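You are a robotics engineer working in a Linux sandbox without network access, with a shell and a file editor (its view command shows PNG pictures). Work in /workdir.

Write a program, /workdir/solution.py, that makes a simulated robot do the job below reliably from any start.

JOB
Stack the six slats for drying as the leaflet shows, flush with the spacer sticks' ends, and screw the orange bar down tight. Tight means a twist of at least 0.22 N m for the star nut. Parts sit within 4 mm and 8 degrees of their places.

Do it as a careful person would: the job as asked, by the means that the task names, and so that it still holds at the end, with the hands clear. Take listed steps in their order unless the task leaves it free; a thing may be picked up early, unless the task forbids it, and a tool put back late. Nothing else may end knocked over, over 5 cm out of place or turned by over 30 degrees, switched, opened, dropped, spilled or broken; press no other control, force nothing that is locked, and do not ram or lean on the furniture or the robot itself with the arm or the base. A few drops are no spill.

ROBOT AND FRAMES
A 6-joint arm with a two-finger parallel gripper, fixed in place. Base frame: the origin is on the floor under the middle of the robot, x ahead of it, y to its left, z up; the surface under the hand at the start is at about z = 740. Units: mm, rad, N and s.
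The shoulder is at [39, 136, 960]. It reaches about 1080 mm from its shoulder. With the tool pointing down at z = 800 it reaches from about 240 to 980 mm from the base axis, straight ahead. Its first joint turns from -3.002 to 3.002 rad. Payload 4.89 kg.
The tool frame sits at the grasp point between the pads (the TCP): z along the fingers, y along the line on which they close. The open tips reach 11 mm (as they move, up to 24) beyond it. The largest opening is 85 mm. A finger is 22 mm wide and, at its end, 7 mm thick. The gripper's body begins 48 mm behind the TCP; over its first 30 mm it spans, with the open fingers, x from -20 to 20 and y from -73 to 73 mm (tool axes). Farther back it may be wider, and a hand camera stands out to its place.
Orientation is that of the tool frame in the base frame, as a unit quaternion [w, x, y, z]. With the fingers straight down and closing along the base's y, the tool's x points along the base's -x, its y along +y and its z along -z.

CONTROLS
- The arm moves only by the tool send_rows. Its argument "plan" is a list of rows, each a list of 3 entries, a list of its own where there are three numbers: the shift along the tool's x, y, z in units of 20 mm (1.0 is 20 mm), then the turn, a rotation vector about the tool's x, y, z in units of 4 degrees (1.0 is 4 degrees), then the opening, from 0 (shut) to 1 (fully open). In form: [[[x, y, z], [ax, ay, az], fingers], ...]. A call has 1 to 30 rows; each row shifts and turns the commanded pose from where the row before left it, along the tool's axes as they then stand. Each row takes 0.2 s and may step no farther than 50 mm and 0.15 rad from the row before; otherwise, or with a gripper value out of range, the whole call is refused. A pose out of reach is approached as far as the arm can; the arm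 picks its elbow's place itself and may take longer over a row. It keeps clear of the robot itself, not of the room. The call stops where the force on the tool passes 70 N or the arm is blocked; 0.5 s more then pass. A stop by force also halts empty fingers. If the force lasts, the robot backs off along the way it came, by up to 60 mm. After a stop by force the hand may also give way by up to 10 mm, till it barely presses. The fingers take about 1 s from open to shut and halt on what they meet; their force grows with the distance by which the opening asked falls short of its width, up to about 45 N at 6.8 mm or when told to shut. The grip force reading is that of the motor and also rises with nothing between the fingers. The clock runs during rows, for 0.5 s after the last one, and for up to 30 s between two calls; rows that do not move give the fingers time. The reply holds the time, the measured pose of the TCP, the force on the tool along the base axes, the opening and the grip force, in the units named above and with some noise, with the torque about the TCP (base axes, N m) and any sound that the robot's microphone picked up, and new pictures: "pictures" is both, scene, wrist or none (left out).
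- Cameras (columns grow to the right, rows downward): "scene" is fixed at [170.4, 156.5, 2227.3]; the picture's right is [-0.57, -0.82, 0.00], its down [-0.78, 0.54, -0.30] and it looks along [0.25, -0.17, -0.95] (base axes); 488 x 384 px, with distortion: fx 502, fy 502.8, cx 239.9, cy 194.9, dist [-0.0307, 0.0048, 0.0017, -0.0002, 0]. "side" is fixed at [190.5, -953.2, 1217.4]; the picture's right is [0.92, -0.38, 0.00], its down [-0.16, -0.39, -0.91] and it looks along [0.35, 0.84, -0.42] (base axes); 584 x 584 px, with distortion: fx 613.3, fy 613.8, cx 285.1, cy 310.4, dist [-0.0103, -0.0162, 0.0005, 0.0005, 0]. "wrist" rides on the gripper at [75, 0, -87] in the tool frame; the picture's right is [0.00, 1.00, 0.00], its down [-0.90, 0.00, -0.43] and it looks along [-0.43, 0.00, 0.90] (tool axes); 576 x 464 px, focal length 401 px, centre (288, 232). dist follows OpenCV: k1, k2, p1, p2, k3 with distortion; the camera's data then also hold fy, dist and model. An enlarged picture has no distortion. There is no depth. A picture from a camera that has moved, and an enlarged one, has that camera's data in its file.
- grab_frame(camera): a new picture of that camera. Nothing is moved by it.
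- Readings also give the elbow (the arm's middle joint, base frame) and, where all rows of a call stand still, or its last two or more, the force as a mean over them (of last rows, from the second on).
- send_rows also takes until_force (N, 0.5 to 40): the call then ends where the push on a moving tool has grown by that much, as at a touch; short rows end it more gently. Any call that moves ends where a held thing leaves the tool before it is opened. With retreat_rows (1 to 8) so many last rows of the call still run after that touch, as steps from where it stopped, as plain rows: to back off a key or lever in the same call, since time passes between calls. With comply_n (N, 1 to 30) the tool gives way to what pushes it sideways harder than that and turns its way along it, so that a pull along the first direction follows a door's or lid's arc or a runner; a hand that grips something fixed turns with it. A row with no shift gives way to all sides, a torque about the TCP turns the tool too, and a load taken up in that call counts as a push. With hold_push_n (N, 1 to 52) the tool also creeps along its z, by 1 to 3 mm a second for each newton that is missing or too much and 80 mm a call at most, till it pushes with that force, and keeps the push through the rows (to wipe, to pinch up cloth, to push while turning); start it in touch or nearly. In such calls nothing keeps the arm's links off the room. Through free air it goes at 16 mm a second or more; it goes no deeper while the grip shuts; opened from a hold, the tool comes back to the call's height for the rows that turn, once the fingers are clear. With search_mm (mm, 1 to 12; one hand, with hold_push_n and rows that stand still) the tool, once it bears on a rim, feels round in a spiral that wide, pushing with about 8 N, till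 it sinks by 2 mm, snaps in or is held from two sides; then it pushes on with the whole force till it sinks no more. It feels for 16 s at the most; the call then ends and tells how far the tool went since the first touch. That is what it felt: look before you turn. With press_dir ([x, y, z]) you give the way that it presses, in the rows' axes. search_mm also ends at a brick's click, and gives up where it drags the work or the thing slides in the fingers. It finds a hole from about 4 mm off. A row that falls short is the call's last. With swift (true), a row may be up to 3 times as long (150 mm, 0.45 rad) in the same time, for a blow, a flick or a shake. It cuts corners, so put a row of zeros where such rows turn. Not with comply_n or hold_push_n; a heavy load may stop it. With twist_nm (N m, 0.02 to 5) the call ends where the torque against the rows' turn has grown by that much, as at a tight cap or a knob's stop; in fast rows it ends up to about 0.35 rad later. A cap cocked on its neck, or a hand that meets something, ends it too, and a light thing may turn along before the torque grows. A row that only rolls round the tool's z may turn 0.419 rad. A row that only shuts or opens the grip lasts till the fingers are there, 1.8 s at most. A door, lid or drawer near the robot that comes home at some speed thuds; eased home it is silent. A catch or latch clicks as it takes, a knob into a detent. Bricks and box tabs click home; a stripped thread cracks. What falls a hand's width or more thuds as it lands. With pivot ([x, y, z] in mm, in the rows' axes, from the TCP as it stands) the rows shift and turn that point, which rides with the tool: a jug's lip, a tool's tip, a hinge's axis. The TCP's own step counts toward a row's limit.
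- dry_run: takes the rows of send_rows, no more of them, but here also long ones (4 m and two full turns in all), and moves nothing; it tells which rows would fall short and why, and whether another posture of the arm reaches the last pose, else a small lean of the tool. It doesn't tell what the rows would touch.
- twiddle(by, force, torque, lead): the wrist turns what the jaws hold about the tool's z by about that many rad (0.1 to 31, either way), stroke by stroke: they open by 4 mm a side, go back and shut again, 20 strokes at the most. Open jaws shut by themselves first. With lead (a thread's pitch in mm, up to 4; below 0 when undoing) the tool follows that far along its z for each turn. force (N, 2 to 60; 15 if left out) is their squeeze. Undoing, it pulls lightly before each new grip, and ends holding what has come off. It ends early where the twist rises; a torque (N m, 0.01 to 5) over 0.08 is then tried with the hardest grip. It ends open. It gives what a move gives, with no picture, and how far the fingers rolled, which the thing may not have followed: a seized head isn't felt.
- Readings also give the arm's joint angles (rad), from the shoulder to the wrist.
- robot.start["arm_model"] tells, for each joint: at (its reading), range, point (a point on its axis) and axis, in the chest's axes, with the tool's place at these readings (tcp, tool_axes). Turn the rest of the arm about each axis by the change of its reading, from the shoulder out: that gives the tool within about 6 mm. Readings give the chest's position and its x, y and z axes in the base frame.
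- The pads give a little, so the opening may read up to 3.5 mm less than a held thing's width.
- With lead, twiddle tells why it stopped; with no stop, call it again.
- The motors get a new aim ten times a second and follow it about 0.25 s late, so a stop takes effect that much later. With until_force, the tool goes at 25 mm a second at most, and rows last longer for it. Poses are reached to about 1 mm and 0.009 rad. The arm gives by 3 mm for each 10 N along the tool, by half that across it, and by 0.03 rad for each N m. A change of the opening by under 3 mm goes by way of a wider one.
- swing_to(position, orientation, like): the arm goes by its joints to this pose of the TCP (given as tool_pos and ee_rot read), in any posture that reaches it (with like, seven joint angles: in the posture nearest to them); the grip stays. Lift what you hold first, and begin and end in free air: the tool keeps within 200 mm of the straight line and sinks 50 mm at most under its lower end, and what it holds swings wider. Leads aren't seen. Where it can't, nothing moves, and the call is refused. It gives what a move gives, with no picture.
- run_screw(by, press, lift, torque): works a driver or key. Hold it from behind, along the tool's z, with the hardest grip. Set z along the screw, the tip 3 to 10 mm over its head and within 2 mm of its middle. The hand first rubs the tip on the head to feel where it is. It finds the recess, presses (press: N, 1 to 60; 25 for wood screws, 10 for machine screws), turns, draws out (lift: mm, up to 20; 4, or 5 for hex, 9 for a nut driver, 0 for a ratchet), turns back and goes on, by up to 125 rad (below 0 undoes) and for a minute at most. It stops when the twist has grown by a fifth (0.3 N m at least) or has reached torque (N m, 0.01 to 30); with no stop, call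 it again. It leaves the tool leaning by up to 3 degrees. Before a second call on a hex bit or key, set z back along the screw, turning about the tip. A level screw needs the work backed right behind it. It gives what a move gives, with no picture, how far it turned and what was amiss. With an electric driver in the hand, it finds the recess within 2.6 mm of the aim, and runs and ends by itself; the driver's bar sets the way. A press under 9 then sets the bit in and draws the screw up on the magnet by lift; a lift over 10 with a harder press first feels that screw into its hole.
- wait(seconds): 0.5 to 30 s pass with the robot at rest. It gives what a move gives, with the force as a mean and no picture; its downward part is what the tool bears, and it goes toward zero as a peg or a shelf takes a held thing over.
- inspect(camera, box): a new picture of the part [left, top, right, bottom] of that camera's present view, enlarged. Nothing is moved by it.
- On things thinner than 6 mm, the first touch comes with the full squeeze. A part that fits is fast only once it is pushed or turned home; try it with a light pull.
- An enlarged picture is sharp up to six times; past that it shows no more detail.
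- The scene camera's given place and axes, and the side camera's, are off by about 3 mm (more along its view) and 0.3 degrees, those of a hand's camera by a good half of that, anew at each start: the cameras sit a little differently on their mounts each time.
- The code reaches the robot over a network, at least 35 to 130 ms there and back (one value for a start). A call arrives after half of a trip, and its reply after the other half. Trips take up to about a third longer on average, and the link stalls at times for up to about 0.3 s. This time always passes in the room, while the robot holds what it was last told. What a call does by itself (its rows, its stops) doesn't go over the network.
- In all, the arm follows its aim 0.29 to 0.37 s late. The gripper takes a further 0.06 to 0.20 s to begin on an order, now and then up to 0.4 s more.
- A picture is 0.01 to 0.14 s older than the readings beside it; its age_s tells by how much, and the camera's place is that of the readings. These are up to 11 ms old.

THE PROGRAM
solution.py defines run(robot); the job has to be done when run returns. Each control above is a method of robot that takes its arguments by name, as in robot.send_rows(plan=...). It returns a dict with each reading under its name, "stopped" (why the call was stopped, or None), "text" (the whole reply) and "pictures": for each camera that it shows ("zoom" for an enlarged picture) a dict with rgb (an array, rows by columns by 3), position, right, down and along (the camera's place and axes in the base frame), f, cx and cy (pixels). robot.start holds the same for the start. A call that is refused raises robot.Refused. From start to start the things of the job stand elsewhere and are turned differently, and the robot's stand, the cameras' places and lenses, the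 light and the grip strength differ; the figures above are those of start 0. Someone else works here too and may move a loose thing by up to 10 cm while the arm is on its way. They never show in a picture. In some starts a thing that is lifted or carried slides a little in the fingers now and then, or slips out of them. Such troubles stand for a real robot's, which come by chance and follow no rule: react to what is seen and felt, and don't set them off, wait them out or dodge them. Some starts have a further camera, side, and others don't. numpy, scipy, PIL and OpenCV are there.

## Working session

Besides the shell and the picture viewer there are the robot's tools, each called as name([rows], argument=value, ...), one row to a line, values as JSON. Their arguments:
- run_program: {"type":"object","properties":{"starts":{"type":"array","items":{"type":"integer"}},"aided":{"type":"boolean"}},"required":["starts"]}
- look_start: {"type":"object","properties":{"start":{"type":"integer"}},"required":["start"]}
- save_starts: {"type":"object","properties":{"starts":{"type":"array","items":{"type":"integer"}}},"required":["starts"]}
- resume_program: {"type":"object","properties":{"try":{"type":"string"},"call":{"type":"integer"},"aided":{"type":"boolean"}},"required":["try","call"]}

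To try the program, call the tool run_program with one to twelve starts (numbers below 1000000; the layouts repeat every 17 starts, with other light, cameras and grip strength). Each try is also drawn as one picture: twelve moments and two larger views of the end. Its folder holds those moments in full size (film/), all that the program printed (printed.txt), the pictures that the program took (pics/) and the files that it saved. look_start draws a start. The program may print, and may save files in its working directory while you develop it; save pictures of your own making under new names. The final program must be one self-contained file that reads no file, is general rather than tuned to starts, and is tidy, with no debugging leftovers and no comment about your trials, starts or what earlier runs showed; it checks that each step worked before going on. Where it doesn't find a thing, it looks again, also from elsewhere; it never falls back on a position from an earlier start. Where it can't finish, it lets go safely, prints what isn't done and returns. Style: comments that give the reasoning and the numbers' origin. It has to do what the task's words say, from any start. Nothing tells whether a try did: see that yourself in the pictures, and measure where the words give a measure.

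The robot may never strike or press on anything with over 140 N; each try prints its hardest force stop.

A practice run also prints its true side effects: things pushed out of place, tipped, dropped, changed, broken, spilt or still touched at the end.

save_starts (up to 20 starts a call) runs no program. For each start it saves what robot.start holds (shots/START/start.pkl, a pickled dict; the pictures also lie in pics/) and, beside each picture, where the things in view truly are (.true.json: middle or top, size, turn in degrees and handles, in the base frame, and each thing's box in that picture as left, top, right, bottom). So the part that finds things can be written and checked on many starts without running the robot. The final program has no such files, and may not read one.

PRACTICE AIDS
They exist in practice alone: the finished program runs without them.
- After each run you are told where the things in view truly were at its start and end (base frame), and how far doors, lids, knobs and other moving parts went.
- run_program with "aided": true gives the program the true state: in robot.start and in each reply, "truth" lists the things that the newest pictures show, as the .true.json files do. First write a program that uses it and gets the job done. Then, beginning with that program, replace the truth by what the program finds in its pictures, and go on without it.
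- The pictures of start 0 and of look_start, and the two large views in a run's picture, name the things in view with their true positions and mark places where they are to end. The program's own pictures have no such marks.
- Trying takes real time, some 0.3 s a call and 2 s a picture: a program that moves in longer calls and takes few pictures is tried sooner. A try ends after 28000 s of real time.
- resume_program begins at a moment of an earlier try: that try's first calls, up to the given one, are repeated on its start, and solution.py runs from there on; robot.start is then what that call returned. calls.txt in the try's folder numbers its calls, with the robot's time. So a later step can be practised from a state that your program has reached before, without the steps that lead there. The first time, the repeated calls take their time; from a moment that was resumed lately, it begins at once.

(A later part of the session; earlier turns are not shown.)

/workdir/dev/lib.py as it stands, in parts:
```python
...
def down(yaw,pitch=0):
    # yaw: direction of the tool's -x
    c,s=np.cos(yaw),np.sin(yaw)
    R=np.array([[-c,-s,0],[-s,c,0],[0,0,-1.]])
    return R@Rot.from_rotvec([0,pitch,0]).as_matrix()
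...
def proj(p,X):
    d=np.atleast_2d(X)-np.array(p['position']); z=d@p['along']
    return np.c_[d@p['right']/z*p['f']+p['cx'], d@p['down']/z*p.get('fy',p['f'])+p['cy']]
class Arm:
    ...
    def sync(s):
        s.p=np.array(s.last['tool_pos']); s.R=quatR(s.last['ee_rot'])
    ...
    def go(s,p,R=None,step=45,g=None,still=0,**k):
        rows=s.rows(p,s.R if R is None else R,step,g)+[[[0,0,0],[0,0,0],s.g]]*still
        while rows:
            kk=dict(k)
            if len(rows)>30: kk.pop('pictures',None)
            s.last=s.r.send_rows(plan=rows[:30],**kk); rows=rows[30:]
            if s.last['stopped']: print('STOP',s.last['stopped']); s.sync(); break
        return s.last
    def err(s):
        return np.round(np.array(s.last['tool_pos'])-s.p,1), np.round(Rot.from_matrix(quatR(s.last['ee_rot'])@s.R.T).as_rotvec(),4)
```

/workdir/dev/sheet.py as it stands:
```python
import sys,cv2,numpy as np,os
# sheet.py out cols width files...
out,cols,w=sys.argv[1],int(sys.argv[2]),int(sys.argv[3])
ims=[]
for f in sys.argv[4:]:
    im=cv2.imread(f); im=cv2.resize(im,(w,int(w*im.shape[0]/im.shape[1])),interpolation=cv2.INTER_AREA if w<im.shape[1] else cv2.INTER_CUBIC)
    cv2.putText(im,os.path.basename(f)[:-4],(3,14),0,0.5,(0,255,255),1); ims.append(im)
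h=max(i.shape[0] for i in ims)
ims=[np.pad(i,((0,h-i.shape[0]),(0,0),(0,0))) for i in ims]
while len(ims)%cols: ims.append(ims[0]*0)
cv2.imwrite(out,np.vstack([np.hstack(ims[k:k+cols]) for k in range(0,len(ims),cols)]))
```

View /workdir/dev/a.png

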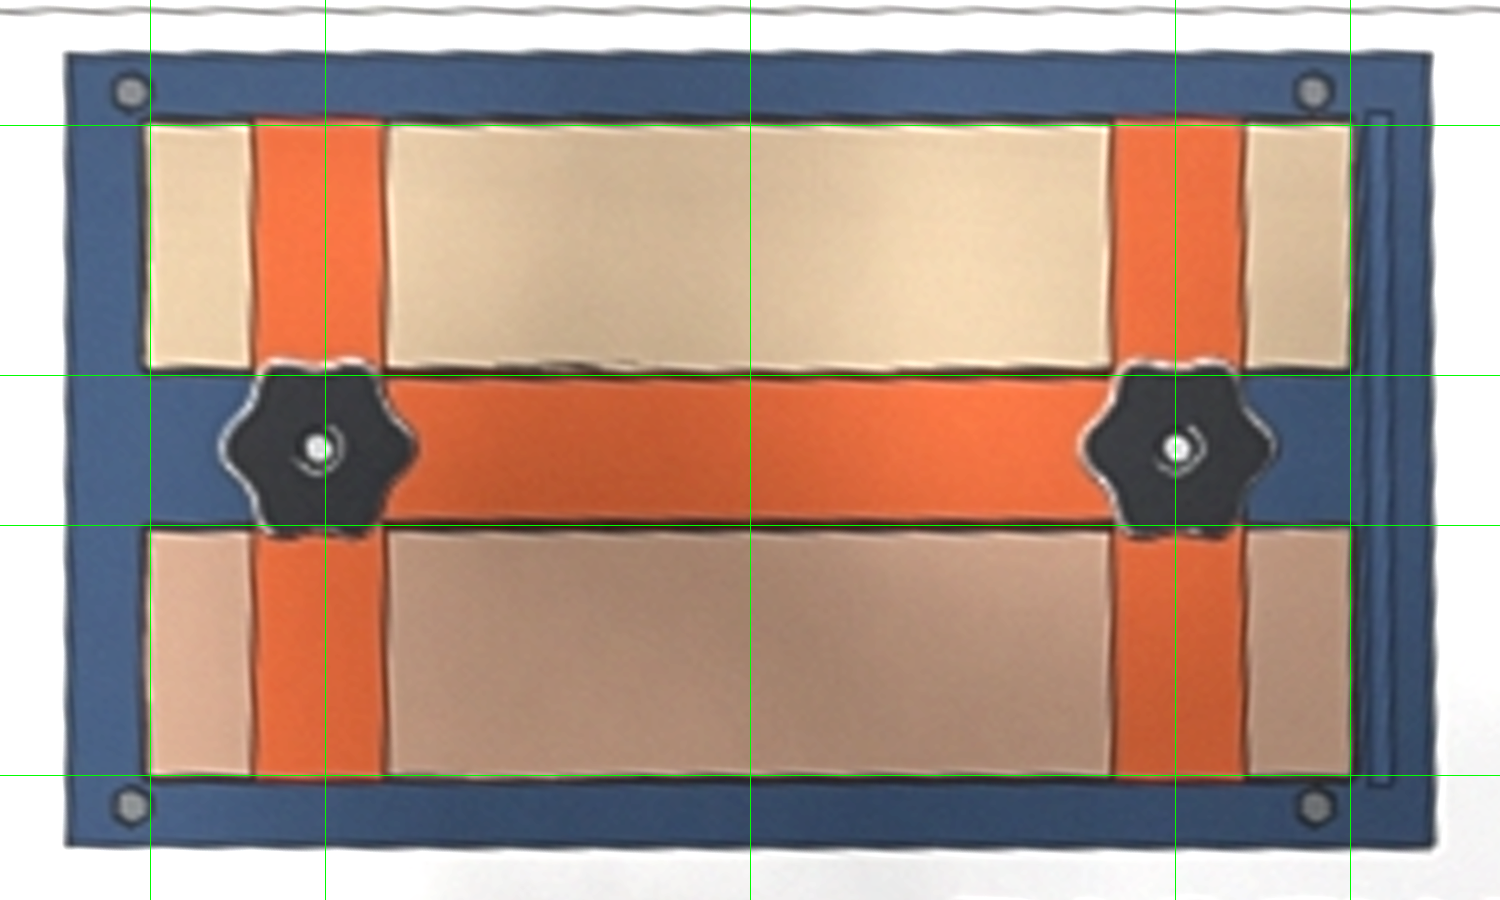

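```bash
cd /workdir; cat > dev/e2.py <<'E'
def run(robot):
    a=Arm(robot); S=[]
    side=robot.start['pictures']['side']; print({k:v for k,v in side.items() if k!='rgb'})
    P=np.array([400,-740,1000.])
    d=P-side['position']; yaw=np.arctan2(d[1],d[0])
    yaw=(yaw+np.radians(45)+np.pi/2)%np.pi-np.pi/2-np.radians(45)
    def zoom(tag,X,h):
        u,v=proj(side,X)[0]; 
        r=robot.inspect(camera='side',box=[int(u-h),int(v-h),int(u+h),int(v+h)])
        S.append(dict(tag=tag,pic=r['pictures']['zoom'],pos=a.last['tool_pos'],q=a.last['ee_rot'],w=a.last['width']))
    a.go(P,down(yaw))
    P[2]=830
    for g in (1,60/85,30/85):
        a.go(P,down(yaw),g=g,still=6); print(g,a.last['width']); zoom('g%d'%(g*85),P+[0,0,50],70)
    a.go(P,down(yaw+np.pi/2),still=2); zoom('side',P+[0,0,80],90)
    for w in (85,62,50,40,33,22,0):
        a.go([P[0],P[1],772],g=w/85,still=6)
        a.go([P[0],P[1],745],step=1,until_force=3)
        print(w,a.last['width'],a.last['tool_pos'],a.last['wrist_force'],a.last['t'])
        if w==85: print(a.last['text'])
        a.last=robot.wait(seconds=0.5); print(a.last['tool_pos'],a.last['wrist_force'],a.last.get('mean force'))
        a.sync()
        a.go([P[0],P[1],772],down(yaw+np.pi/2)); print(a.err())
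    zoom('nut',np.array([557,-318,751]),25)
    pickle.dump(S,open('S.pkl','wb'))
    for s in S: cv2.imwrite('w_%s.png'%s['tag'],s['pic']['rgb'][:,:,::-1])
E
cat dev/lib.py dev/e2.py > solution.py
```

```text
(no output)
```

run_program(starts=[2], aided=true)

```text
start 2: the program crashed; ended at 6 s after 3 calls; force stops 0; side effects: none; picture: runs/005_start2/film.png
truly, at the start (base frame, mm): fresh sawn slat middle [757.0, -13.0, 747.0], turned -52.0 degrees; fresh sawn slat middle [459.0, -324.0, 747.0], turned -42.0 degrees; spacer stick middle [971.0, -134.0, 747.0], turned -146.0 degrees; spacer stick middle [608.0, -566.0, 747.0], turned -43.0 degrees; fresh sawn slat middle [815.0, 43.0, 747.0], turned -45.0 degrees; fresh sawn slat middle [418.0, -393.0, 747.0], turned -45.0 degrees; spacer stick middle [843.0, -265.0, 747.0], turned 29.0 degrees; spacer stick middle [626.0, -527.0, 747.0], turned 136.0 degrees; fresh sawn slat middle [865.0, 145.0, 747.0], turned 152.0 degrees; fresh sawn slat middle [390.0, -577.0, 747.0], turned -22.0 degrees; press bar middle [596.0, -101.0, 746.0], turned -127.0 degrees; star nut middle [735.0, -344.0, 751.0], turned 137.0 degrees; star nut middle [557.0, -318.0, 751.0], turned 77.0 degrees
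truly, at the end (base frame, mm): fresh sawn slat middle [757.0, -13.0, 747.0], turned -52.0 degrees; fresh sawn slat middle [459.0, -324.0, 747.0], turned -42.0 degrees; spacer stick middle [971.0, -134.0, 747.0], turned -146.0 degrees; spacer stick middle [608.0, -566.0, 747.0], turned -43.0 degrees; fresh sawn slat middle [815.0, 43.0, 747.0], turned -45.0 degrees; fresh sawn slat middle [418.0, -393.0, 747.0], turned -45.0 degrees; spacer stick middle [843.0, -265.0, 747.0], turned 29.0 degrees; spacer stick middle [626.0, -527.0, 747.0], turned 136.0 degrees; fresh sawn slat middle [865.0, 145.0, 747.0], turned 152.0 degrees; fresh sawn slat middle [390.0, -577.0, 747.0], turned -22.0 degrees; press bar middle [596.0, -101.0, 746.0], turned -127.0 degrees; star nut middle [735.0, -344.0, 751.0], turned 137.0 degrees; star nut middle [557.0, -318.0, 751.0], turned 77.0 degrees; brown mailer left lid wing middle [189.0, -849.0, 741.0], turned to 0.0 degrees (shut 90.0, open 0.0); brown mailer left inner wall middle [121.0, -647.0, 741.0], turned to 0.0 degrees (shut 90.0, open 0.0); brown mailer left wall top middle [95.0, -673.0, 741.0], turned to 0.0 degrees (shut 90.0, open 0.0)
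truly, parts that move: brown mailer left lid wing turns from 90 (shut) to 0 (open) degrees: 0 at the start, 0 to 0 on the way, 0 at the end; brown mailer left back ear turns from 90 (shut) to 0 (open) degrees: 0 at the start, 0 to 0 on the way, 0 at the end; brown mailer left inner wall turns from 90 (shut) to 0 (open) degrees: 0 at the start, 0 to 0 on the way, 0 at the end; brown mailer left wall top turns from 90 (shut) to 0 (open) degrees: 0 at the start, 0 to 0 on the way, 0 at the end
{'position': array([-585.6, -637.1, 1297.8]), 'right': array([ 0.3176, -0.9482,  0.    ]), 'down': array([-0.3439, -0.1152, -0.9319]), 'along': array([ 0.8837,  0.296 , -0.3627]), 'f': 812.7, 'cx': 285.1, 'cy': 310.4, 'fy': 813.4, 'dist': array([-0.0103, -0.0162,  0.0005,  0.0005,  0.    ]), 'model': 'radial', 'age_s': 0.115}
1 85.3
Traceback (most recent call last):
  File "solution.py", line 59, in run
    a.go(P,down(yaw),g=g,still=6); print(g,a.last['width']); zoom('g%d'%(g*85),P+[0,0,50],70)
                                                             ~~~~^^^^^^^^^^^^^^^^^^^^^^^^^^^^
  File "solution.py", line 54, in zoom
    r=robot.inspect(camera='side',box=[int(u-h),int(v-h),int(u+h),int(v+h)])
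Refused: 691 is not a number from 0 to 584
```

```bash
cd /workdir; d=$(ls -d runs/* | tail -1); python3 dev/sheet.py dev/a.png 3 584 $d/w_*.png $d/pics/000_side.png
```

```text
[ WARN:0@0.007] global loadsave.cpp:275 findDecoder imread_('runs/005_start2/w_*.png'): can't open/read file: check file path/integrity
Traceback (most recent call last):
  File "/workdir/dev/sheet.py", line 6, in <module>
    im=cv2.imread(f); im=cv2.resize(im,(w,int(w*im.shape[0]/im.shape[1])),interpolation=cv2.INTER_AREA if w<im.shape[1] else cv2.INTER_CUBIC)
                                                ^^^^^^^^
AttributeError: 'NoneType' object has no attribute 'shape'
```

View /workdir/dev/a.png

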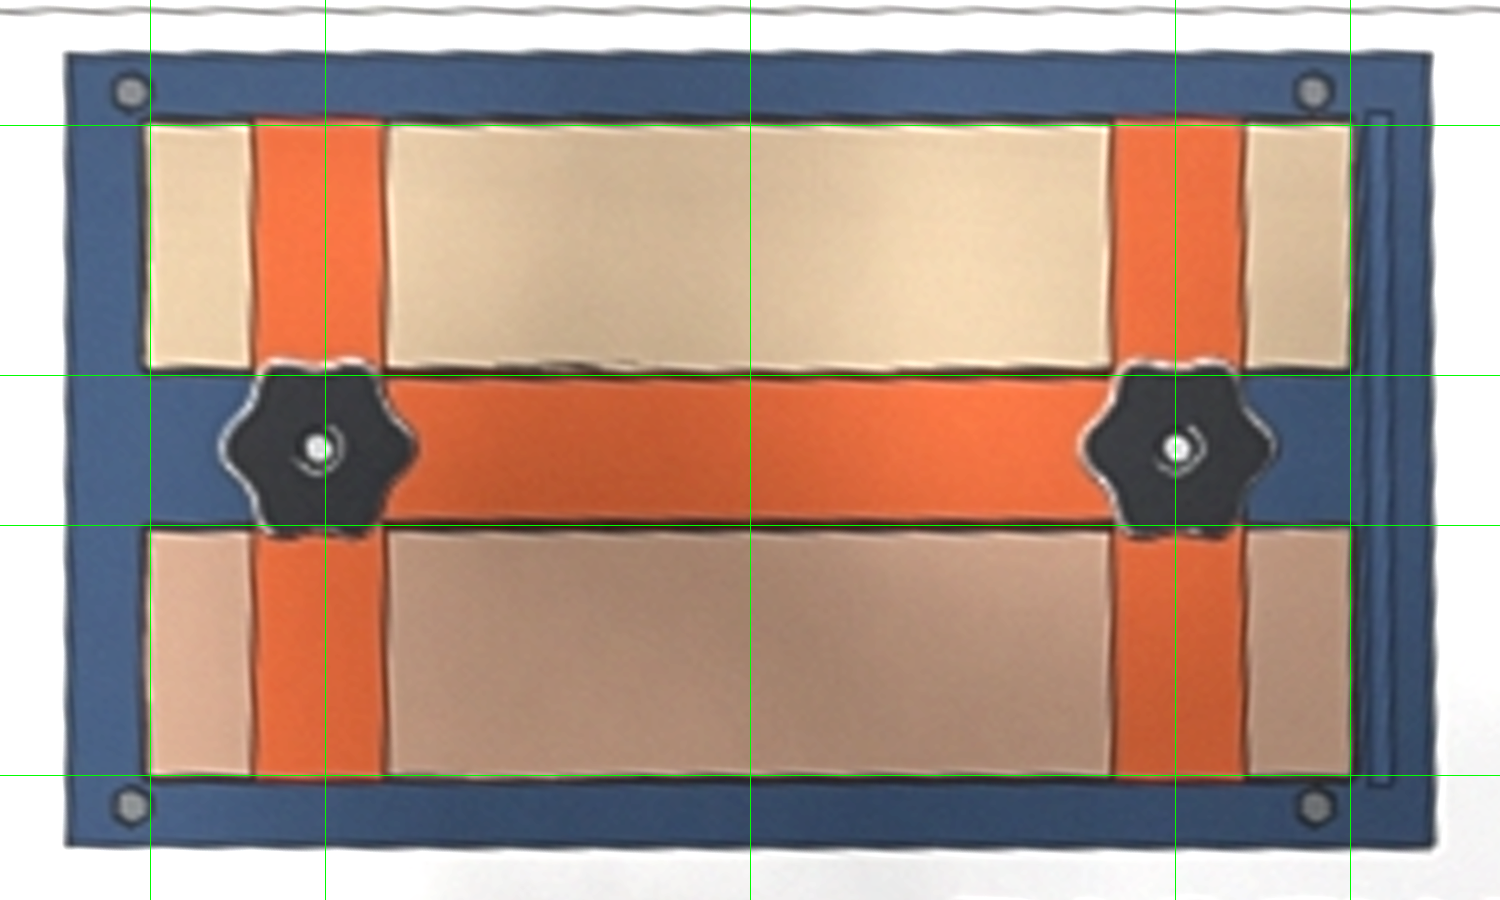

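```bash
cd /workdir; sed -i 's/P=np.array(\[400,-740,1000.\])/P=np.array([290,-430,1000.])/' dev/e2.py; cat dev/lib.py dev/e2.py > solution.py
```

```text
(no output)
```

run_program(starts=[2], aided=true)

```text
start 2: the program ran to its end; ended at 59 s after 38 calls; force stops 0; side effects: none; picture: runs/006_start2/film.png
truly, at the start (base frame, mm): fresh sawn slat middle [757.0, -13.0, 747.0], turned -52.0 degrees; fresh sawn slat middle [459.0, -324.0, 747.0], turned -42.0 degrees; spacer stick middle [971.0, -134.0, 747.0], turned -146.0 degrees; spacer stick middle [608.0, -566.0, 747.0], turned -43.0 degrees; fresh sawn slat middle [815.0, 43.0, 747.0], turned -45.0 degrees; fresh sawn slat middle [418.0, -393.0, 747.0], turned -45.0 degrees; spacer stick middle [843.0, -265.0, 747.0], turned 29.0 degrees; spacer stick middle [626.0, -527.0, 747.0], turned 136.0 degrees; fresh sawn slat middle [865.0, 145.0, 747.0], turned 152.0 degrees; fresh sawn slat middle [390.0, -577.0, 747.0], turned -22.0 degrees; press bar middle [596.0, -101.0, 746.0], turned -127.0 degrees; star nut middle [735.0, -344.0, 751.0], turned 137.0 degrees; star nut middle [557.0, -318.0, 751.0], turned 77.0 degrees
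truly, at the end (base frame, mm): fresh sawn slat middle [757.0, -13.0, 747.0], turned -52.0 degrees; fresh sawn slat middle [459.0, -324.0, 747.0], turned -42.0 degrees; spacer stick middle [971.0, -134.0, 747.0], turned -146.0 degrees; spacer stick middle [608.0, -566.0, 747.0], turned -43.0 degrees; fresh sawn slat middle [815.0, 43.0, 747.0], turned -45.0 degrees; fresh sawn slat middle [418.0, -393.0, 747.0], turned -45.0 degrees; spacer stick middle [843.0, -265.0, 747.0], turned 29.0 degrees; spacer stick middle [626.0, -527.0, 747.0], turned 136.0 degrees; fresh sawn slat middle [865.0, 145.0, 747.0], turned 152.0 degrees; fresh sawn slat middle [390.0, -577.0, 747.0], turned -22.0 degrees; press bar middle [596.0, -101.0, 746.0], turned -127.0 degrees; star nut middle [735.0, -344.0, 751.0], turned 137.0 degrees; star nut middle [557.0, -318.0, 751.0], turned 77.0 degrees; brown mailer left inner wall middle [121.0, -647.0, 741.0], turned to 0.0 degrees (shut 90.0, open 0.0); brown mailer left wall top middle [95.0, -673.0, 741.0], turned to 0.0 degrees (shut 90.0, open 0.0); brown mailer left outer wall middle [68.0, -700.0, 741.0], turned to 0.0 degrees (shut 90.0, open 0.0)
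truly, parts that move: brown mailer left inner wall turns from 90 (shut) to 0 (open) degrees: 0 at the start, 0 to 0 on the way, 0 at the end; brown mailer left wall top turns from 90 (shut) to 0 (open) degrees: 0 at the start, 0 to 0 on the way, 0 at the end; brown mailer left outer wall turns from 90 (shut) to 0 (open) degrees: 0 at the start, 0 to 0 on the way, 0 at the end
[-1.356, 0.461, 0.0, 2.201, 2.658, 1.573, -3.065]
elbow: [107.6, -179.6, 1341.3]
joints allow a turn about the tool's z of: [6.109, 0.0]
chest position: [-0.2, 0.0, 960.1]
chest axes: [[1.0, 0.0, 0.0], [0.0, 1.0, 0.0], [0.0, 0.0, 1.0]]
stopped in row 24: the force on the tool changed by as much as was asked; the commanded pose now lies on the row's line, as far along as the tool got
[291.0, -430.2, 751.1] [-0.5, -0.5, 0.9] [-0.22, 0.12, 0.74]
(array([  2.5,  -0.1, -19.1]), array([-0.0054,  0.0093, -0.095 ]))
STOP stopped in row 3: the force on the tool changed by as much as was asked; the commanded pose now lies on the row's line, as far along as the tool got
62 62.4 [292.9, -430.2, 758.5] [0.4, -0.6, 3.0] 27.5
[292.5, -429.7, 758.4] [0.4, -1.0, 2.9] [0.84, -1.56, 2.83]
(array([  2.7,   0.7, -12.9]), array([-0.0038,  0.0081, -0.085 ]))
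STOP stopped in row 3: the force on the tool changed by as much as was asked; the commanded pose now lies on the row's line, as far along as the tool got
50 50.6 [293.8, -429.5, 761.0] [0.1, -0.1, 0.0] 33.3
[293.9, -429.5, 761.4] [-0.2, -0.1, 1.6] [0.05, -0.14, 0.65]
(array([ 4.2,  1.3, -9.7]), array([-0.0016,  0.0141, -0.085 ]))
STOP stopped in row 3: the force on the tool changed by as much as was asked; the commanded pose now lies on the row's line, as far along as the tool got
40 40.3 [294.5, -428.8, 762.7] [-0.1, 0.1, 0.0] 39.2
[294.5, -428.8, 762.8] [0.0, -1.4, 0.2] [0.24, 0.16, 0.39]
(array([ 4.5,  1.2, -9.2]), array([-0.0016,  0.0141, -0.085 ]))
STOP stopped in row 3: the force on the tool changed by as much as was asked; the commanded pose now lies on the row's line, as far along as the tool got
33 33.3 [294.6, -428.6, 763.6] [0.7, 0.7, 0.4] 45.1
[294.6, -428.6, 763.6] [0.5, 0.7, 0.5] [0.13, 0.33, 0.8]
(array([ 4.6,  1.4, -8.4]), array([-0.0016,  0.0141, -0.085 ]))
STOP stopped in row 3: the force on the tool changed by as much as was asked; the commanded pose now lies on the row's line, as far along as the tool got
22 22.3 [294.7, -428.9, 764.3] [0.0, -0.2, 0.4] 51.2
[294.7, -428.9, 764.3] [-0.5, 0.9, 0.4] [-0.32, -0.08, 0.17]
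(array([ 4.7,  1.1, -7.7]), array([-0.0016,  0.0141, -0.085 ]))
STOP stopped in row 3: the force on the tool changed by as much as was asked; the commanded pose now lies on the row's line, as far along as the tool got
0 0.2 [294.7, -428.9, 764.0] [-0.8, 0.1, -0.7] 57.1
[294.7, -428.9, 764.0] [0.7, -1.1, 0.4] [0.24, -0.03, -0.08]
(array([ 6. ,  1.3, -7.2]), array([-0.0079,  0.019 , -0.0765]))
```

```bash
cd /workdir; d=$(ls -d runs/* | tail -1); python3 dev/sheet.py dev/a.png 3 584 $d/w_*.png $d/pics/000_side.png
```

```text
(no output)
```

View /workdir/dev/a.png

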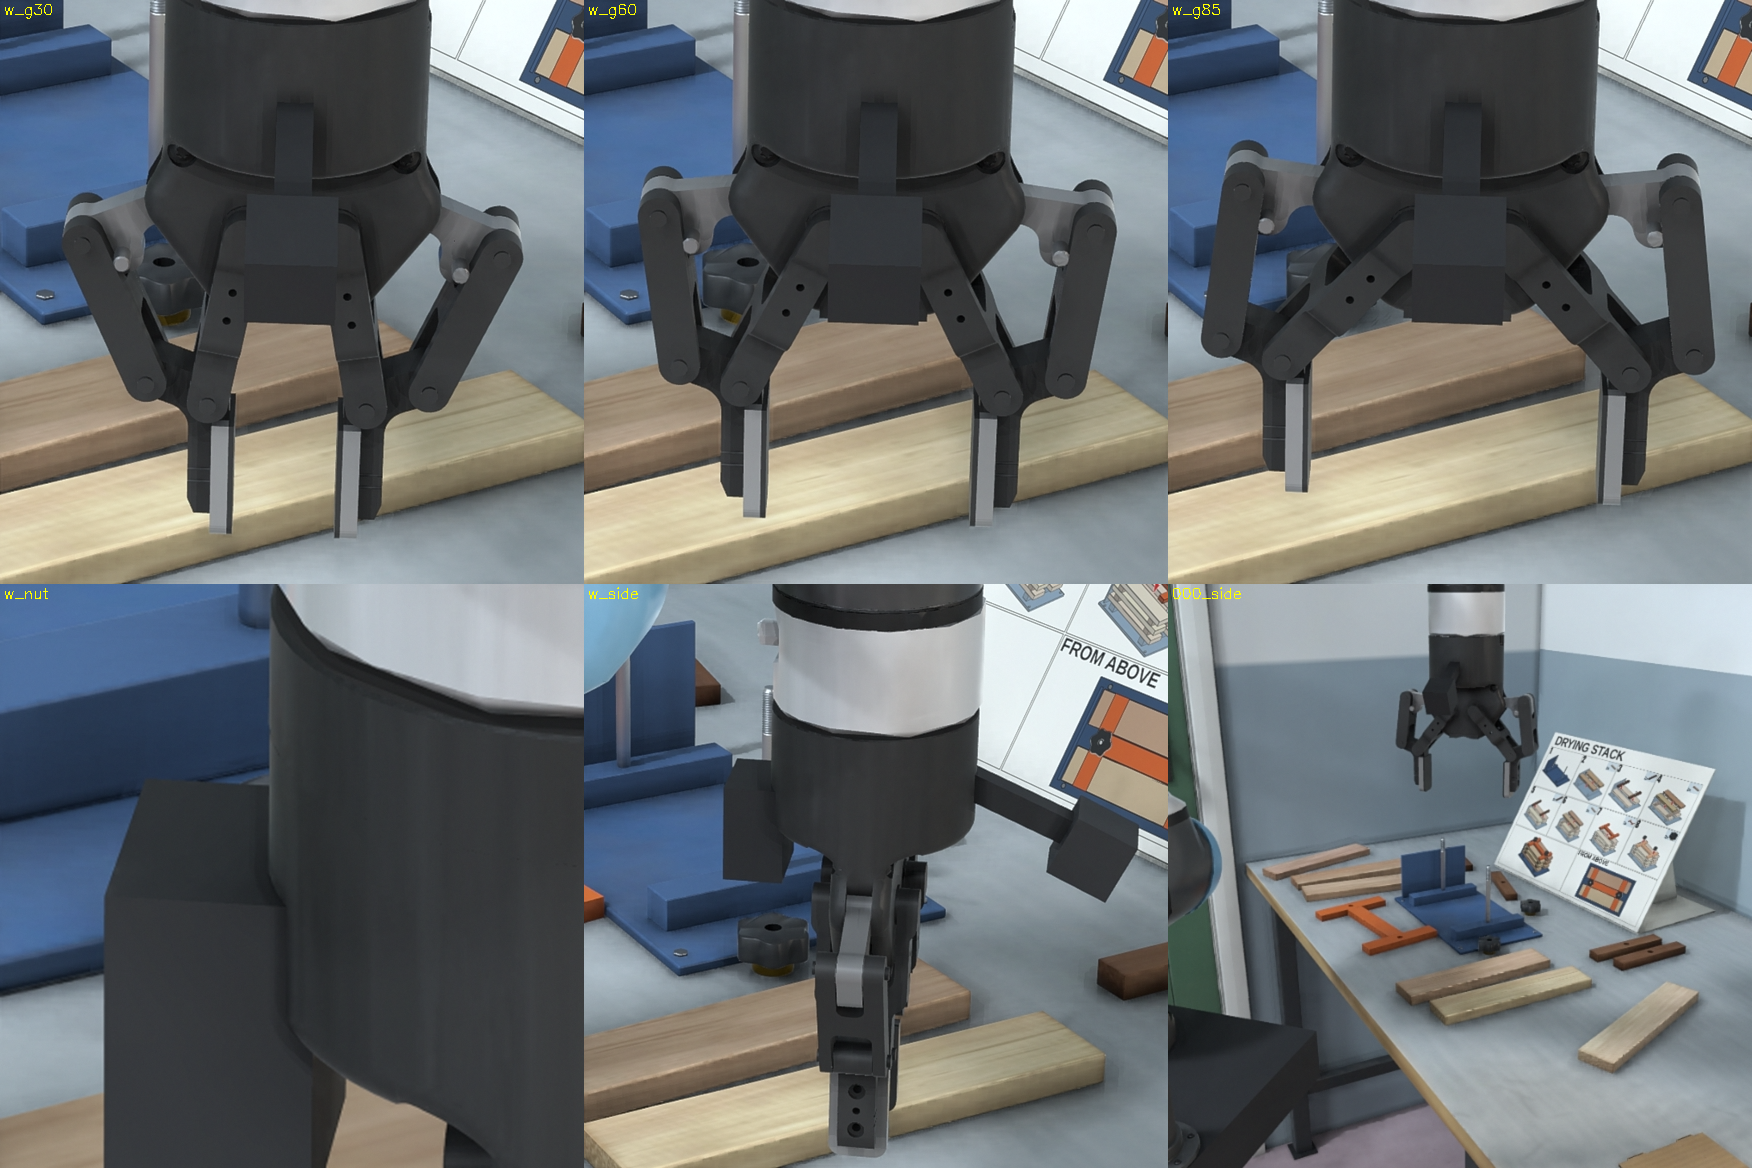

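```bash
cd /workdir; python3 - <<'E'
import json,glob,pickle,numpy as np
np.set_printoptions(suppress=True,linewidth=200)
for i in range(17):
    s=pickle.load(open(f'shots/{i}/start.pkl','rb')); m=s['arm_model']
    d={}
    for f in glob.glob(f'shots/{i}/pics/*.true.json'):
        for t in json.load(open(f))['things']:
            d[(t['name'],tuple(t['centre']))]=t
    o=np.array(m['point'][0][:2])
    print(i,m['point'][0],s['joint angles'],[ (k[0][-5:],int(np.linalg.norm(np.array(k[1][:2])-o))) for k in d if np.linalg.norm(np.array(k[1][:2])-o)>850 or np.linalg.norm(np.array(k[1][:2])-o)<380], m['range'][0])
    for k,t in d.items():
        if k[0]=='leaflet': print(t)
E
```

```text
0 [60.0, 0.0, 0.0] [0.154, 0.016, 0.0, 1.798, 1.813, 1.571, 0.154] [('r nut', 357)] [-2.96706, 2.96706]
1 [60.0, 0.0, 0.0] [0.63, 0.187, 0.0, 1.634, 1.819, 1.571, 0.63] [('stick', 935), ('stick', 866)] [-2.96706, 2.96706]
2 [60.0, 0.0, 0.0] [-1.513, -0.229, 0.0, 1.883, 1.655, 1.571, -1.513] [('stick', 920)] [-2.96706, 2.96706]
3 [60.0, 0.0, 0.0] [1.297, -0.157, 0.0, 1.763, 1.606, 1.571, 1.297] [('stick', 904), ('stick', 949)] [-2.96706, 2.96706]
4 [60.0, 0.0, 0.0] [0.716, 0.192, 0.0, 1.438, 1.63, 1.571, 0.716] [('stick', 899)] [-2.96706, 2.96706]
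5 [60.0, 0.0, 0.0] [-0.508, -0.017, 0.0, 1.648, 1.63, 1.571, -0.508] [('stick', 1011), ('stick', 908), ('stick', 880)] [-2.96706, 2.96706]
6 [60.0, 0.0, 0.0] [1.141, -0.089, 0.0, 1.908, 1.82, 1.571, 1.141] [('stick', 882), ('stick', 949)] [-2.96706, 2.96706]
7 [60.0, 0.0, 0.0] [0.147, -0.002, 0.0, 1.717, 1.716, 1.571, 0.147] [('stick', 903)] [-2.96706, 2.96706]
8 [60.0, 0.0, 0.0] [0.981, 0.194, 0.0, 1.527, 1.721, 1.571, 0.981] [('stick', 866), ('stick', 927)] [-2.96706, 2.96706]
9 [60.0, 0.0, 0.0] [-0.047, 0.141, 0.0, 1.6, 1.742, 1.571, -0.047] [('aflet', 872)] [-2.96706, 2.96706]
{'name': 'leaflet', 'centre': [932.0, -34.0, 873.0], 'size': [420.0, 193.0, 265.0], 'yaw': -92.0, 'tilt': 0, 'foot_top_z': [740.0, 1005.0], 'box': [317, 138, 479, 326]}
10 [60.0, 0.0, 0.0] [1.306, 0.093, 0.0, 1.532, 1.625, 1.571, 1.306] [('stick', 905), ('stick', 901), ('stick', 1004), ('stick', 986)] [-2.96706, 2.96706]
11 [60.0, 0.0, 0.0] [0.817, -0.225, 0.0, 1.922, 1.696, 1.571, 0.817] [('stick', 863), ('stick', 900), (' slat', 885)] [-2.96706, 2.96706]
12 [60.0, 0.0, 0.0] [0.063, -0.005, 0.0, 1.733, 1.728, 1.571, 0.063] [('stick', 850), ('stick', 1000), (' slat', 904)] [-2.96706, 2.96706]
13 [60.0, 0.0, 0.0] [0.063, -0.045, 0.0, 1.791, 1.745, 1.571, 0.063] [('stick', 860), ('stick', 870), ('stick', 876)] [-2.96706, 2.96706]
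14 [60.0, 0.0, 0.0] [-0.443, -0.016, 0.0, 1.698, 1.682, 1.571, -0.443] [('stick', 915), ('stick', 992), (' slat', 899)] [-2.96706, 2.96706]
15 [60.0, 0.0, 0.0] [-1.552, 0.089, 0.0, 1.709, 1.798, 1.571, -1.552] [('stick', 902)] [-2.96706, 2.96706]
16 [60.0, 0.0, 0.0] [1.021, 0.026, 0.0, 1.759, 1.785, 1.571, 1.021] [('stick', 987), ('stick', 980)] [-2.96706, 2.96706]
```

```bash
cd /workdir; cat > dev/top.py <<'E'
import sys; sys.path.insert(0,'/workdir/dev')
from lib import *
import json,glob
def projd(p,X):
    d=X-np.array(p['position']); z=d@p['along']; x=d@p['right']/z; y=d@p['down']/z
    if 'dist' in p:
        k1,k2,p1,p2,k3=p['dist']; r=x*x+y*y; s=1+k1*r+k2*r*r+k3*r**3
        x,y=x*s+2*p1*x*y+p2*(r+2*x*x), y*s+p1*(r+2*y*y)+2*p2*x*y
    return np.stack([x*p['f']+p['cx'],y*p.get('fy',p['f'])+p['cy']],-1).astype(np.float32)
def top(p,c,yaw,xr,yr,k,z):
    gx,gy=np.meshgrid(np.arange(*xr,k),np.arange(*yr,k))
    X=np.stack([c[0]+np.cos(yaw)*gx+np.sin(yaw)*gy,c[1]+np.sin(yaw)*gx-np.cos(yaw)*gy,gx*0+z],-1)
    m=projd(p,X); return cv2.remap(p['rgb'],m,None,cv2.INTER_LINEAR)
ims=[]
for i in range(17):
    s=pickle.load(open(f'/workdir/shots/{i}/start.pkl','rb')); p=s['pictures']['scene']
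    t=top(p,(0,0),0,(-200,1200),(-1100,1100),3,745).astype(float)+4
    m=((np.log(t[...,2]/t[...,0])>0.5)&(t[...,1]/t[...,2]<0.76)).astype(np.uint8)
    m=cv2.morphologyEx(m,cv2.MORPH_OPEN,np.ones((3,3)))
    c=max(cv2.findContours(m,0,1)[0],key=cv2.contourArea)
    (x,y),(w,h),a=cv2.minAreaRect(c)
    if w<h: w,h,a=h,w,a+90
    C=np.array([-200+3*x,1100-3*y]); yaw=-np.radians(a)
    if np.cross(np.r_[C,0],[np.cos(yaw),np.sin(yaw),0])[2]>0: yaw+=np.pi
    print(i,C.round(),round(np.degrees(yaw)%360-360,1),round(w*3),round(h*3),'robot in bench',(Rot.from_rotvec([0,0,-yaw]).apply(np.r_[[60,0]-C,0])).round())
    o=top(p,C,yaw,(-700,900),(-520,400),3.3,740)[:,:,::-1].copy()
    for g in range(-600,900,200): cv2.line(o,(int((g+700)/3.3),0),(int((g+700)/3.3),400),(0,255,0),1)
    for g in range(-400,400,200): cv2.line(o,(0,int((g+520)/3.3)),(600,int((g+520)/3.3)),(0,255,0),1)
    cv2.putText(o,str(i),(5,20),0,0.7,(0,255,255),2); ims.append(o)
ims=ims[1:]
cv2.imwrite('/workdir/dev/a.png',np.vstack([np.hstack(ims[k:k+4]) for k in range(0,16,4)]))
E
python3 dev/top.py
```

```text
0 [ 632. -100.] -180.0 21 12 robot in bench [ 572. -100.    0.]
1 [381. 609.] -45.0 259 148 robot in bench [ 204. -658.    0.]
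2 [ 677. -237.] -135.0 269 153 robot in bench [ 268. -604.    0.]
3 [582. 563.] -90.0 12 9 robot in bench [ 563. -522.    0.]
4 [455. 487.] -131.6 64 24 robot in bench [626.  28.   0.]
5 [585. 405.] -45.0 282 153 robot in bench [ -85. -658.    0.]
6 [591. 408.] -45.0 280 153 robot in bench [ -86. -664.    0.]
7 [486. 447.] -317.7 63 21 robot in bench [-616.  -44.    0.]
8 [546. 370.] -45.0 280 153 robot in bench [ -82. -605.    0.]
9 [675. -64.] -69.3 180 122 robot in bench [-278. -553.    0.]
10 [588. 549.] -45.0 276 148 robot in bench [  16. -762.    0.]
11 [558. 446.] -45.0 274 146 robot in bench [ -36. -667.    0.]
12 [593. 480.] -45.0 267 151 robot in bench [ -37. -716.    0.]
13 [549. 434.] -45.0 265 151 robot in bench [ -39. -652.    0.]
14 [610. 449.] -43.4 208 145 robot in bench [ -92. -704.    0.]
15 [ 398. -521.] -134.4 264 151 robot in bench [-136. -606.    0.]
16 [555. 505.] -45.0 267 151 robot in bench [   7. -707.    0.]
```

View /workdir/dev/a.png

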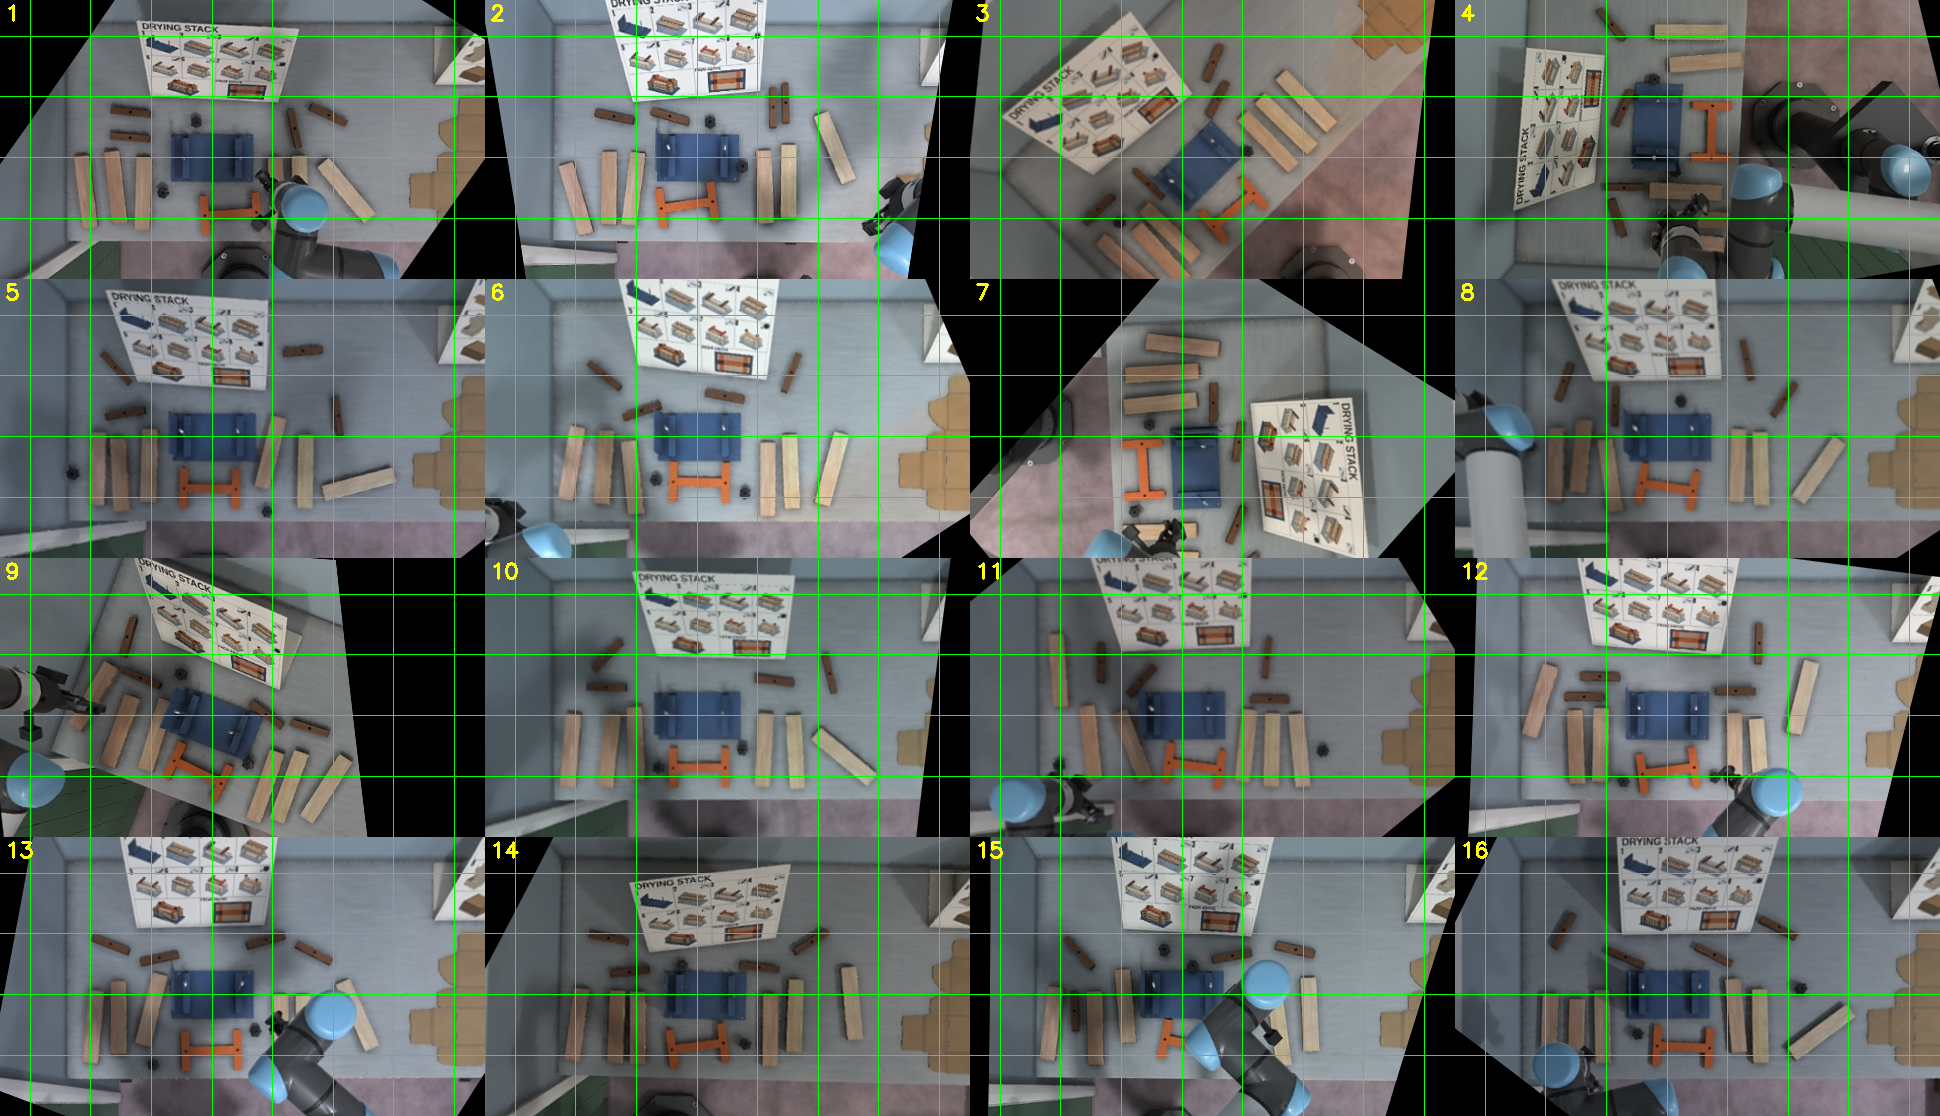

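```bash
cd /workdir; cat > dev/e3.py <<'E'
def run(robot):
    a=Arm(robot); S=[]
    C=np.array([682.2,-237.1]); beta=np.radians(-45)
    eY=np.array([np.cos(beta),np.sin(beta)]); eX=np.array([eY[1],-eY[0]])
    def B(x,y): return C+eX*x+eY*y
    def shot(tag):
        r=robot.grab_frame(camera='wrist'); S.append(dict(tag=tag,pic=r['pictures']['wrist'],pos=a.last['tool_pos'],q=a.last['ee_rot'],w=a.last['width']))
        cv2.imwrite('w_%02d_%s.png'%(len(S),tag),S[-1]['pic']['rgb'][:,:,::-1])
    def rep(tag): print(tag,a.last['t'],a.last['tool_pos'],a.err()[0],a.last['wrist_force'],a.last['ft_torque'],a.last['width'],a.last['grasp_force'])
    def fine(p,R):
        a.go(p,R,still=1)
        e=a.err()[0]; a.go(a.p-e,step=10,still=1)
    def near(y,ref): return (y-ref+np.pi/2)%np.pi-np.pi/2+ref
    def pick(xy,yaw,w,z):
        a.go([*a.p[:2],930]); a.go([*xy,900],down(yaw),g=(w+10)/85)
        fine([*xy,800],down(yaw)); a.go([*a.p[:2],z],step=8); a.go(a.p,g=0,still=3); rep('grip'); a.go([*a.p[:2],915])
    def put(xy,yaw,w,z,zs=None):
        a.go([*xy,915],down(yaw)); fine([*xy,zs or z+10],down(yaw)); rep('above')
        if zs: shot('above'); a.go([*a.p[:2],z+8],step=5,until_force=5); rep('thread')
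        a.go([*a.p[:2],z-4],step=1,until_force=4); rep('down')
        a.go(a.p,g=(w+6)/85,still=3); rep('open'); a.go([*a.p[:2],915])
    slats=[(757,-13,-52),(459,-324,-42),(815,43,-45),(418,-393,-45),(865,145,152),(390,-577,-22)]
    sticks=[(843,-265,29),(626,-527,136),(608,-566,-43),(971,-134,-146)]
    for L in range(3):
        for sy in (1,-1):
            x,y,d=slats.pop(0); pick((x,y),near(np.radians(d),beta),50,763.5)
            put(B(1,40*sy),beta+np.pi/2,50,764+29*L+23.5)
        if L==2: break
        for sx in (-1,1):
            x,y,d=sticks.pop(0); yw=near(np.radians(d),beta)
            if not sticks: 
                print(robot.dry_run(plan=[[[0,0,0],[0,0,0],1]])['text']); yw=np.radians(34)+np.pi*0
            off=33*np.array([np.cos(yw),np.sin(yw)])
            if not sticks: continue
            pick(np.array([x,y])+off,yw,22,767)
            put(B(85*sx,33),beta,22,779+29*L+27,zs=897)
        a.go([*B(0,0),950],down(beta),g=1); shot('layer')
        if L==1: break
    a.go([*B(-300,-100),1000],down(beta),g=1); a.go([*B(-300,-100),850]); a.go([*B(-380,-100),850]); a.go([*B(-480,-100),850],step=3,until_force=4); rep('wall'); print((a.p[:2]-C)@eX)
    a.go([*B(-300,-100),850])
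    pickle.dump(S,open('S.pkl','wb'))
E
cat dev/lib.py dev/e3.py > solution.py
```

```text
(no output)
```

run_program(starts=[2], aided=true)

```text
start 2: the program ran to its end; ended at 193 s after 107 calls; force stops 0; side effects: none; picture: runs/007_start2/film.png
truly, at the start (base frame, mm): fresh sawn slat middle [757.0, -13.0, 747.0], turned -52.0 degrees; fresh sawn slat middle [459.0, -324.0, 747.0], turned -42.0 degrees; spacer stick middle [971.0, -134.0, 747.0], turned -146.0 degrees; spacer stick middle [608.0, -566.0, 747.0], turned -43.0 degrees; fresh sawn slat middle [815.0, 43.0, 747.0], turned -45.0 degrees; fresh sawn slat middle [418.0, -393.0, 747.0], turned -45.0 degrees; spacer stick middle [843.0, -265.0, 747.0], turned 29.0 degrees; spacer stick middle [626.0, -527.0, 747.0], turned 136.0 degrees; fresh sawn slat middle [865.0, 145.0, 747.0], turned 152.0 degrees; fresh sawn slat middle [390.0, -577.0, 747.0], turned -22.0 degrees; press bar middle [596.0, -101.0, 746.0], turned -127.0 degrees; star nut middle [735.0, -344.0, 751.0], turned 137.0 degrees; star nut middle [557.0, -318.0, 751.0], turned 77.0 degrees
truly, at the end (base frame, mm): fresh sawn slat middle [711.0, -265.0, 771.0], turned 45.0 degrees; fresh sawn slat middle [654.0, -210.0, 771.0], turned 45.0 degrees; spacer stick middle [971.0, -134.0, 747.0], turned -146.0 degrees; spacer stick middle [743.0, -176.0, 813.0], turned -45.0 degrees; fresh sawn slat middle [710.0, -268.0, 800.0], turned 45.0 degrees; fresh sawn slat middle [418.0, -391.0, 747.0], turned -47.0 degrees; spacer stick middle [742.0, -177.0, 786.0], turned -41.0 degrees; spacer stick middle [622.0, -296.0, 786.0], turned 135.0 degrees; fresh sawn slat middle [865.0, 145.0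, 747.0], turned 152.0 degrees; fresh sawn slat middle [390.0, -577.0, 747.0], turned -22.0 degrees; press bar middle [596.0, -101.0, 746.0], turned -127.0 degrees; star nut middle [735.0, -344.0, 751.0], turned 137.0 degrees; star nut middle [557.0, -318.0, 751.0], turned 77.0 degrees
truly, parts that move: brown mailer left inner wall turns from 90 (shut) to 0 (open) degrees: 0 at the start, 0 to 0 on the way, 0 at the end; brown mailer left wall top turns from 90 (shut) to 0 (open) degrees: 0 at the start, 0 to 0 on the way, 0 at the end; brown mailer left outer wall turns from 90 (shut) to 0 (open) degrees: 0 at the start, 0 to 0 on the way, 0 at the end; workshop door lever turns from 0 (shut) to 40 (open) degrees: -0 at the start, -0 to -0 on the way, -0 at the end
8
above 92.5 [644.7, -320.3, 897.3] [-1.4  0.4 -0.3] [-0.3, 0.8, -0.5] [-0.02, -0.02, -0.01] 21.8 27.3
thread 96.8 [644.7, -320.1, 814.3] [-1.4  0.6  0.3] [-0.1, 0.3, -1.2] [-0.01, 0.02, 0.04] 21.8 27.8
STOP stopped in row 12: the force on the tool changed by as much as was asked; the commanded pose now lies on the row's line, as far along as the tool got
down 99.9 [645.3, -319.8, 806.2] [0. 0. 0.] [0.0, -0.6, 0.5] [0.02, 0.0, -0.01] 21.8 27.6
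open 101.9 [644.5, -319.2, 806.2] [-0.8  0.6  0. ] [-0.4, 0.2, -0.5] [-0.01, -0.03, -0.02] 27.9 0.1
grip 114.7 [815.1, 42.9, 764.0] [-1.8  0.5  0.5] [0.3, -0.3, 0.4] [-0.07, -0.07, -0.02] 50.0 27.8
above 122.1 [710.1, -267.0, 826.1] [-0.1  0.7 -0.4] [-0.1, 0.2, -1.5] [-0.01, 0.0, 0.03] 50.0 27.4
STOP stopped in row 13: the force on the tool changed by as much as was asked; the commanded pose now lies on the row's line, as far along as the tool got
down 125.4 [709.8, -267.7, 817.1] [0. 0. 0.] [0.0, -0.5, 0.8] [-0.05, -0.06, 0.0] 50.0 27.0
open 127.2 [709.8, -267.7, 817.1] [0. 0. 0.] [0.2, 0.7, -0.1] [0.0, 0.01, 0.0] 56.2 0.1
grip 139.3 [418.6, -393.5, 763.9] [-0.3  0.7  0.4] [0.0, -0.3, -0.4] [-0.04, -0.09, -0.01] 50.1 27.8
STOP stopped in row 4: the held thing left the tool; the commanded pose is now the measured one
above 147.4 [653.6, -210.0, 826.6] [ 0.8 -0.9  0.1] [0.2, 0.1, -0.5] [-0.03, 0.02, -0.05] 0.0 22.3
down 150.9 [653.7, -209.8, 812.6] [ 0.9 -0.7  0.1] [0.7, -0.4, 0.3] [0.0, 0.03, 0.0] 0.0 22.5
open 153.3 [653.7, -209.8, 812.6] [ 0.9 -0.7  0.1] [0.0, 0.2, -0.6] [0.02, 0.01, 0.04] 56.2 0.1
grip 165.2 [633.1, -588.7, 768.8] [-0.4 -0.8  1.8] [1.0, -0.6, 1.1] [-0.01, -0.01, 0.0] 21.9 27.8
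above 172.0 [765.6, -200.6, 897.1] [-0.8 -1.2  1.4] [-0.2, 0.8, 0.2] [0.01, 0.01, -0.03] 21.9 28.2
thread 175.2 [766.7, -200.2, 844.4] [ 0.3 -0.8  1.4] [0.1, -0.2, -0.4] [-0.02, 0.03, -0.01] 21.9 27.7
STOP stopped in row 11: the force on the tool changed by as much as was asked; the commanded pose now lies on the row's line, as far along as the tool got
down 178.1 [766.4, -200.0, 836.7] [0. 0. 0.] [-0.4, -0.7, 1.0] [-0.01, 0.01, -0.01] 21.9 28.0
open 180.1 [766.3, -200.0, 836.7] [-0.1  0.   0. ] [-0.8, 0.6, 1.1] [0.0, -0.01, -0.02] 27.9 0.0
every row is in reach
STOP stopped in row 13: the force on the tool changed by as much as was asked; the commanded pose now lies on the row's line, as far along as the tool got
wall 191.5 [901.9, 124.9, 849.9] [0. 0. 0.] [-1.2, -0.8, -0.6] [0.03, -0.03, 0.06] 84.6 0.0
-411.32401461621464
```

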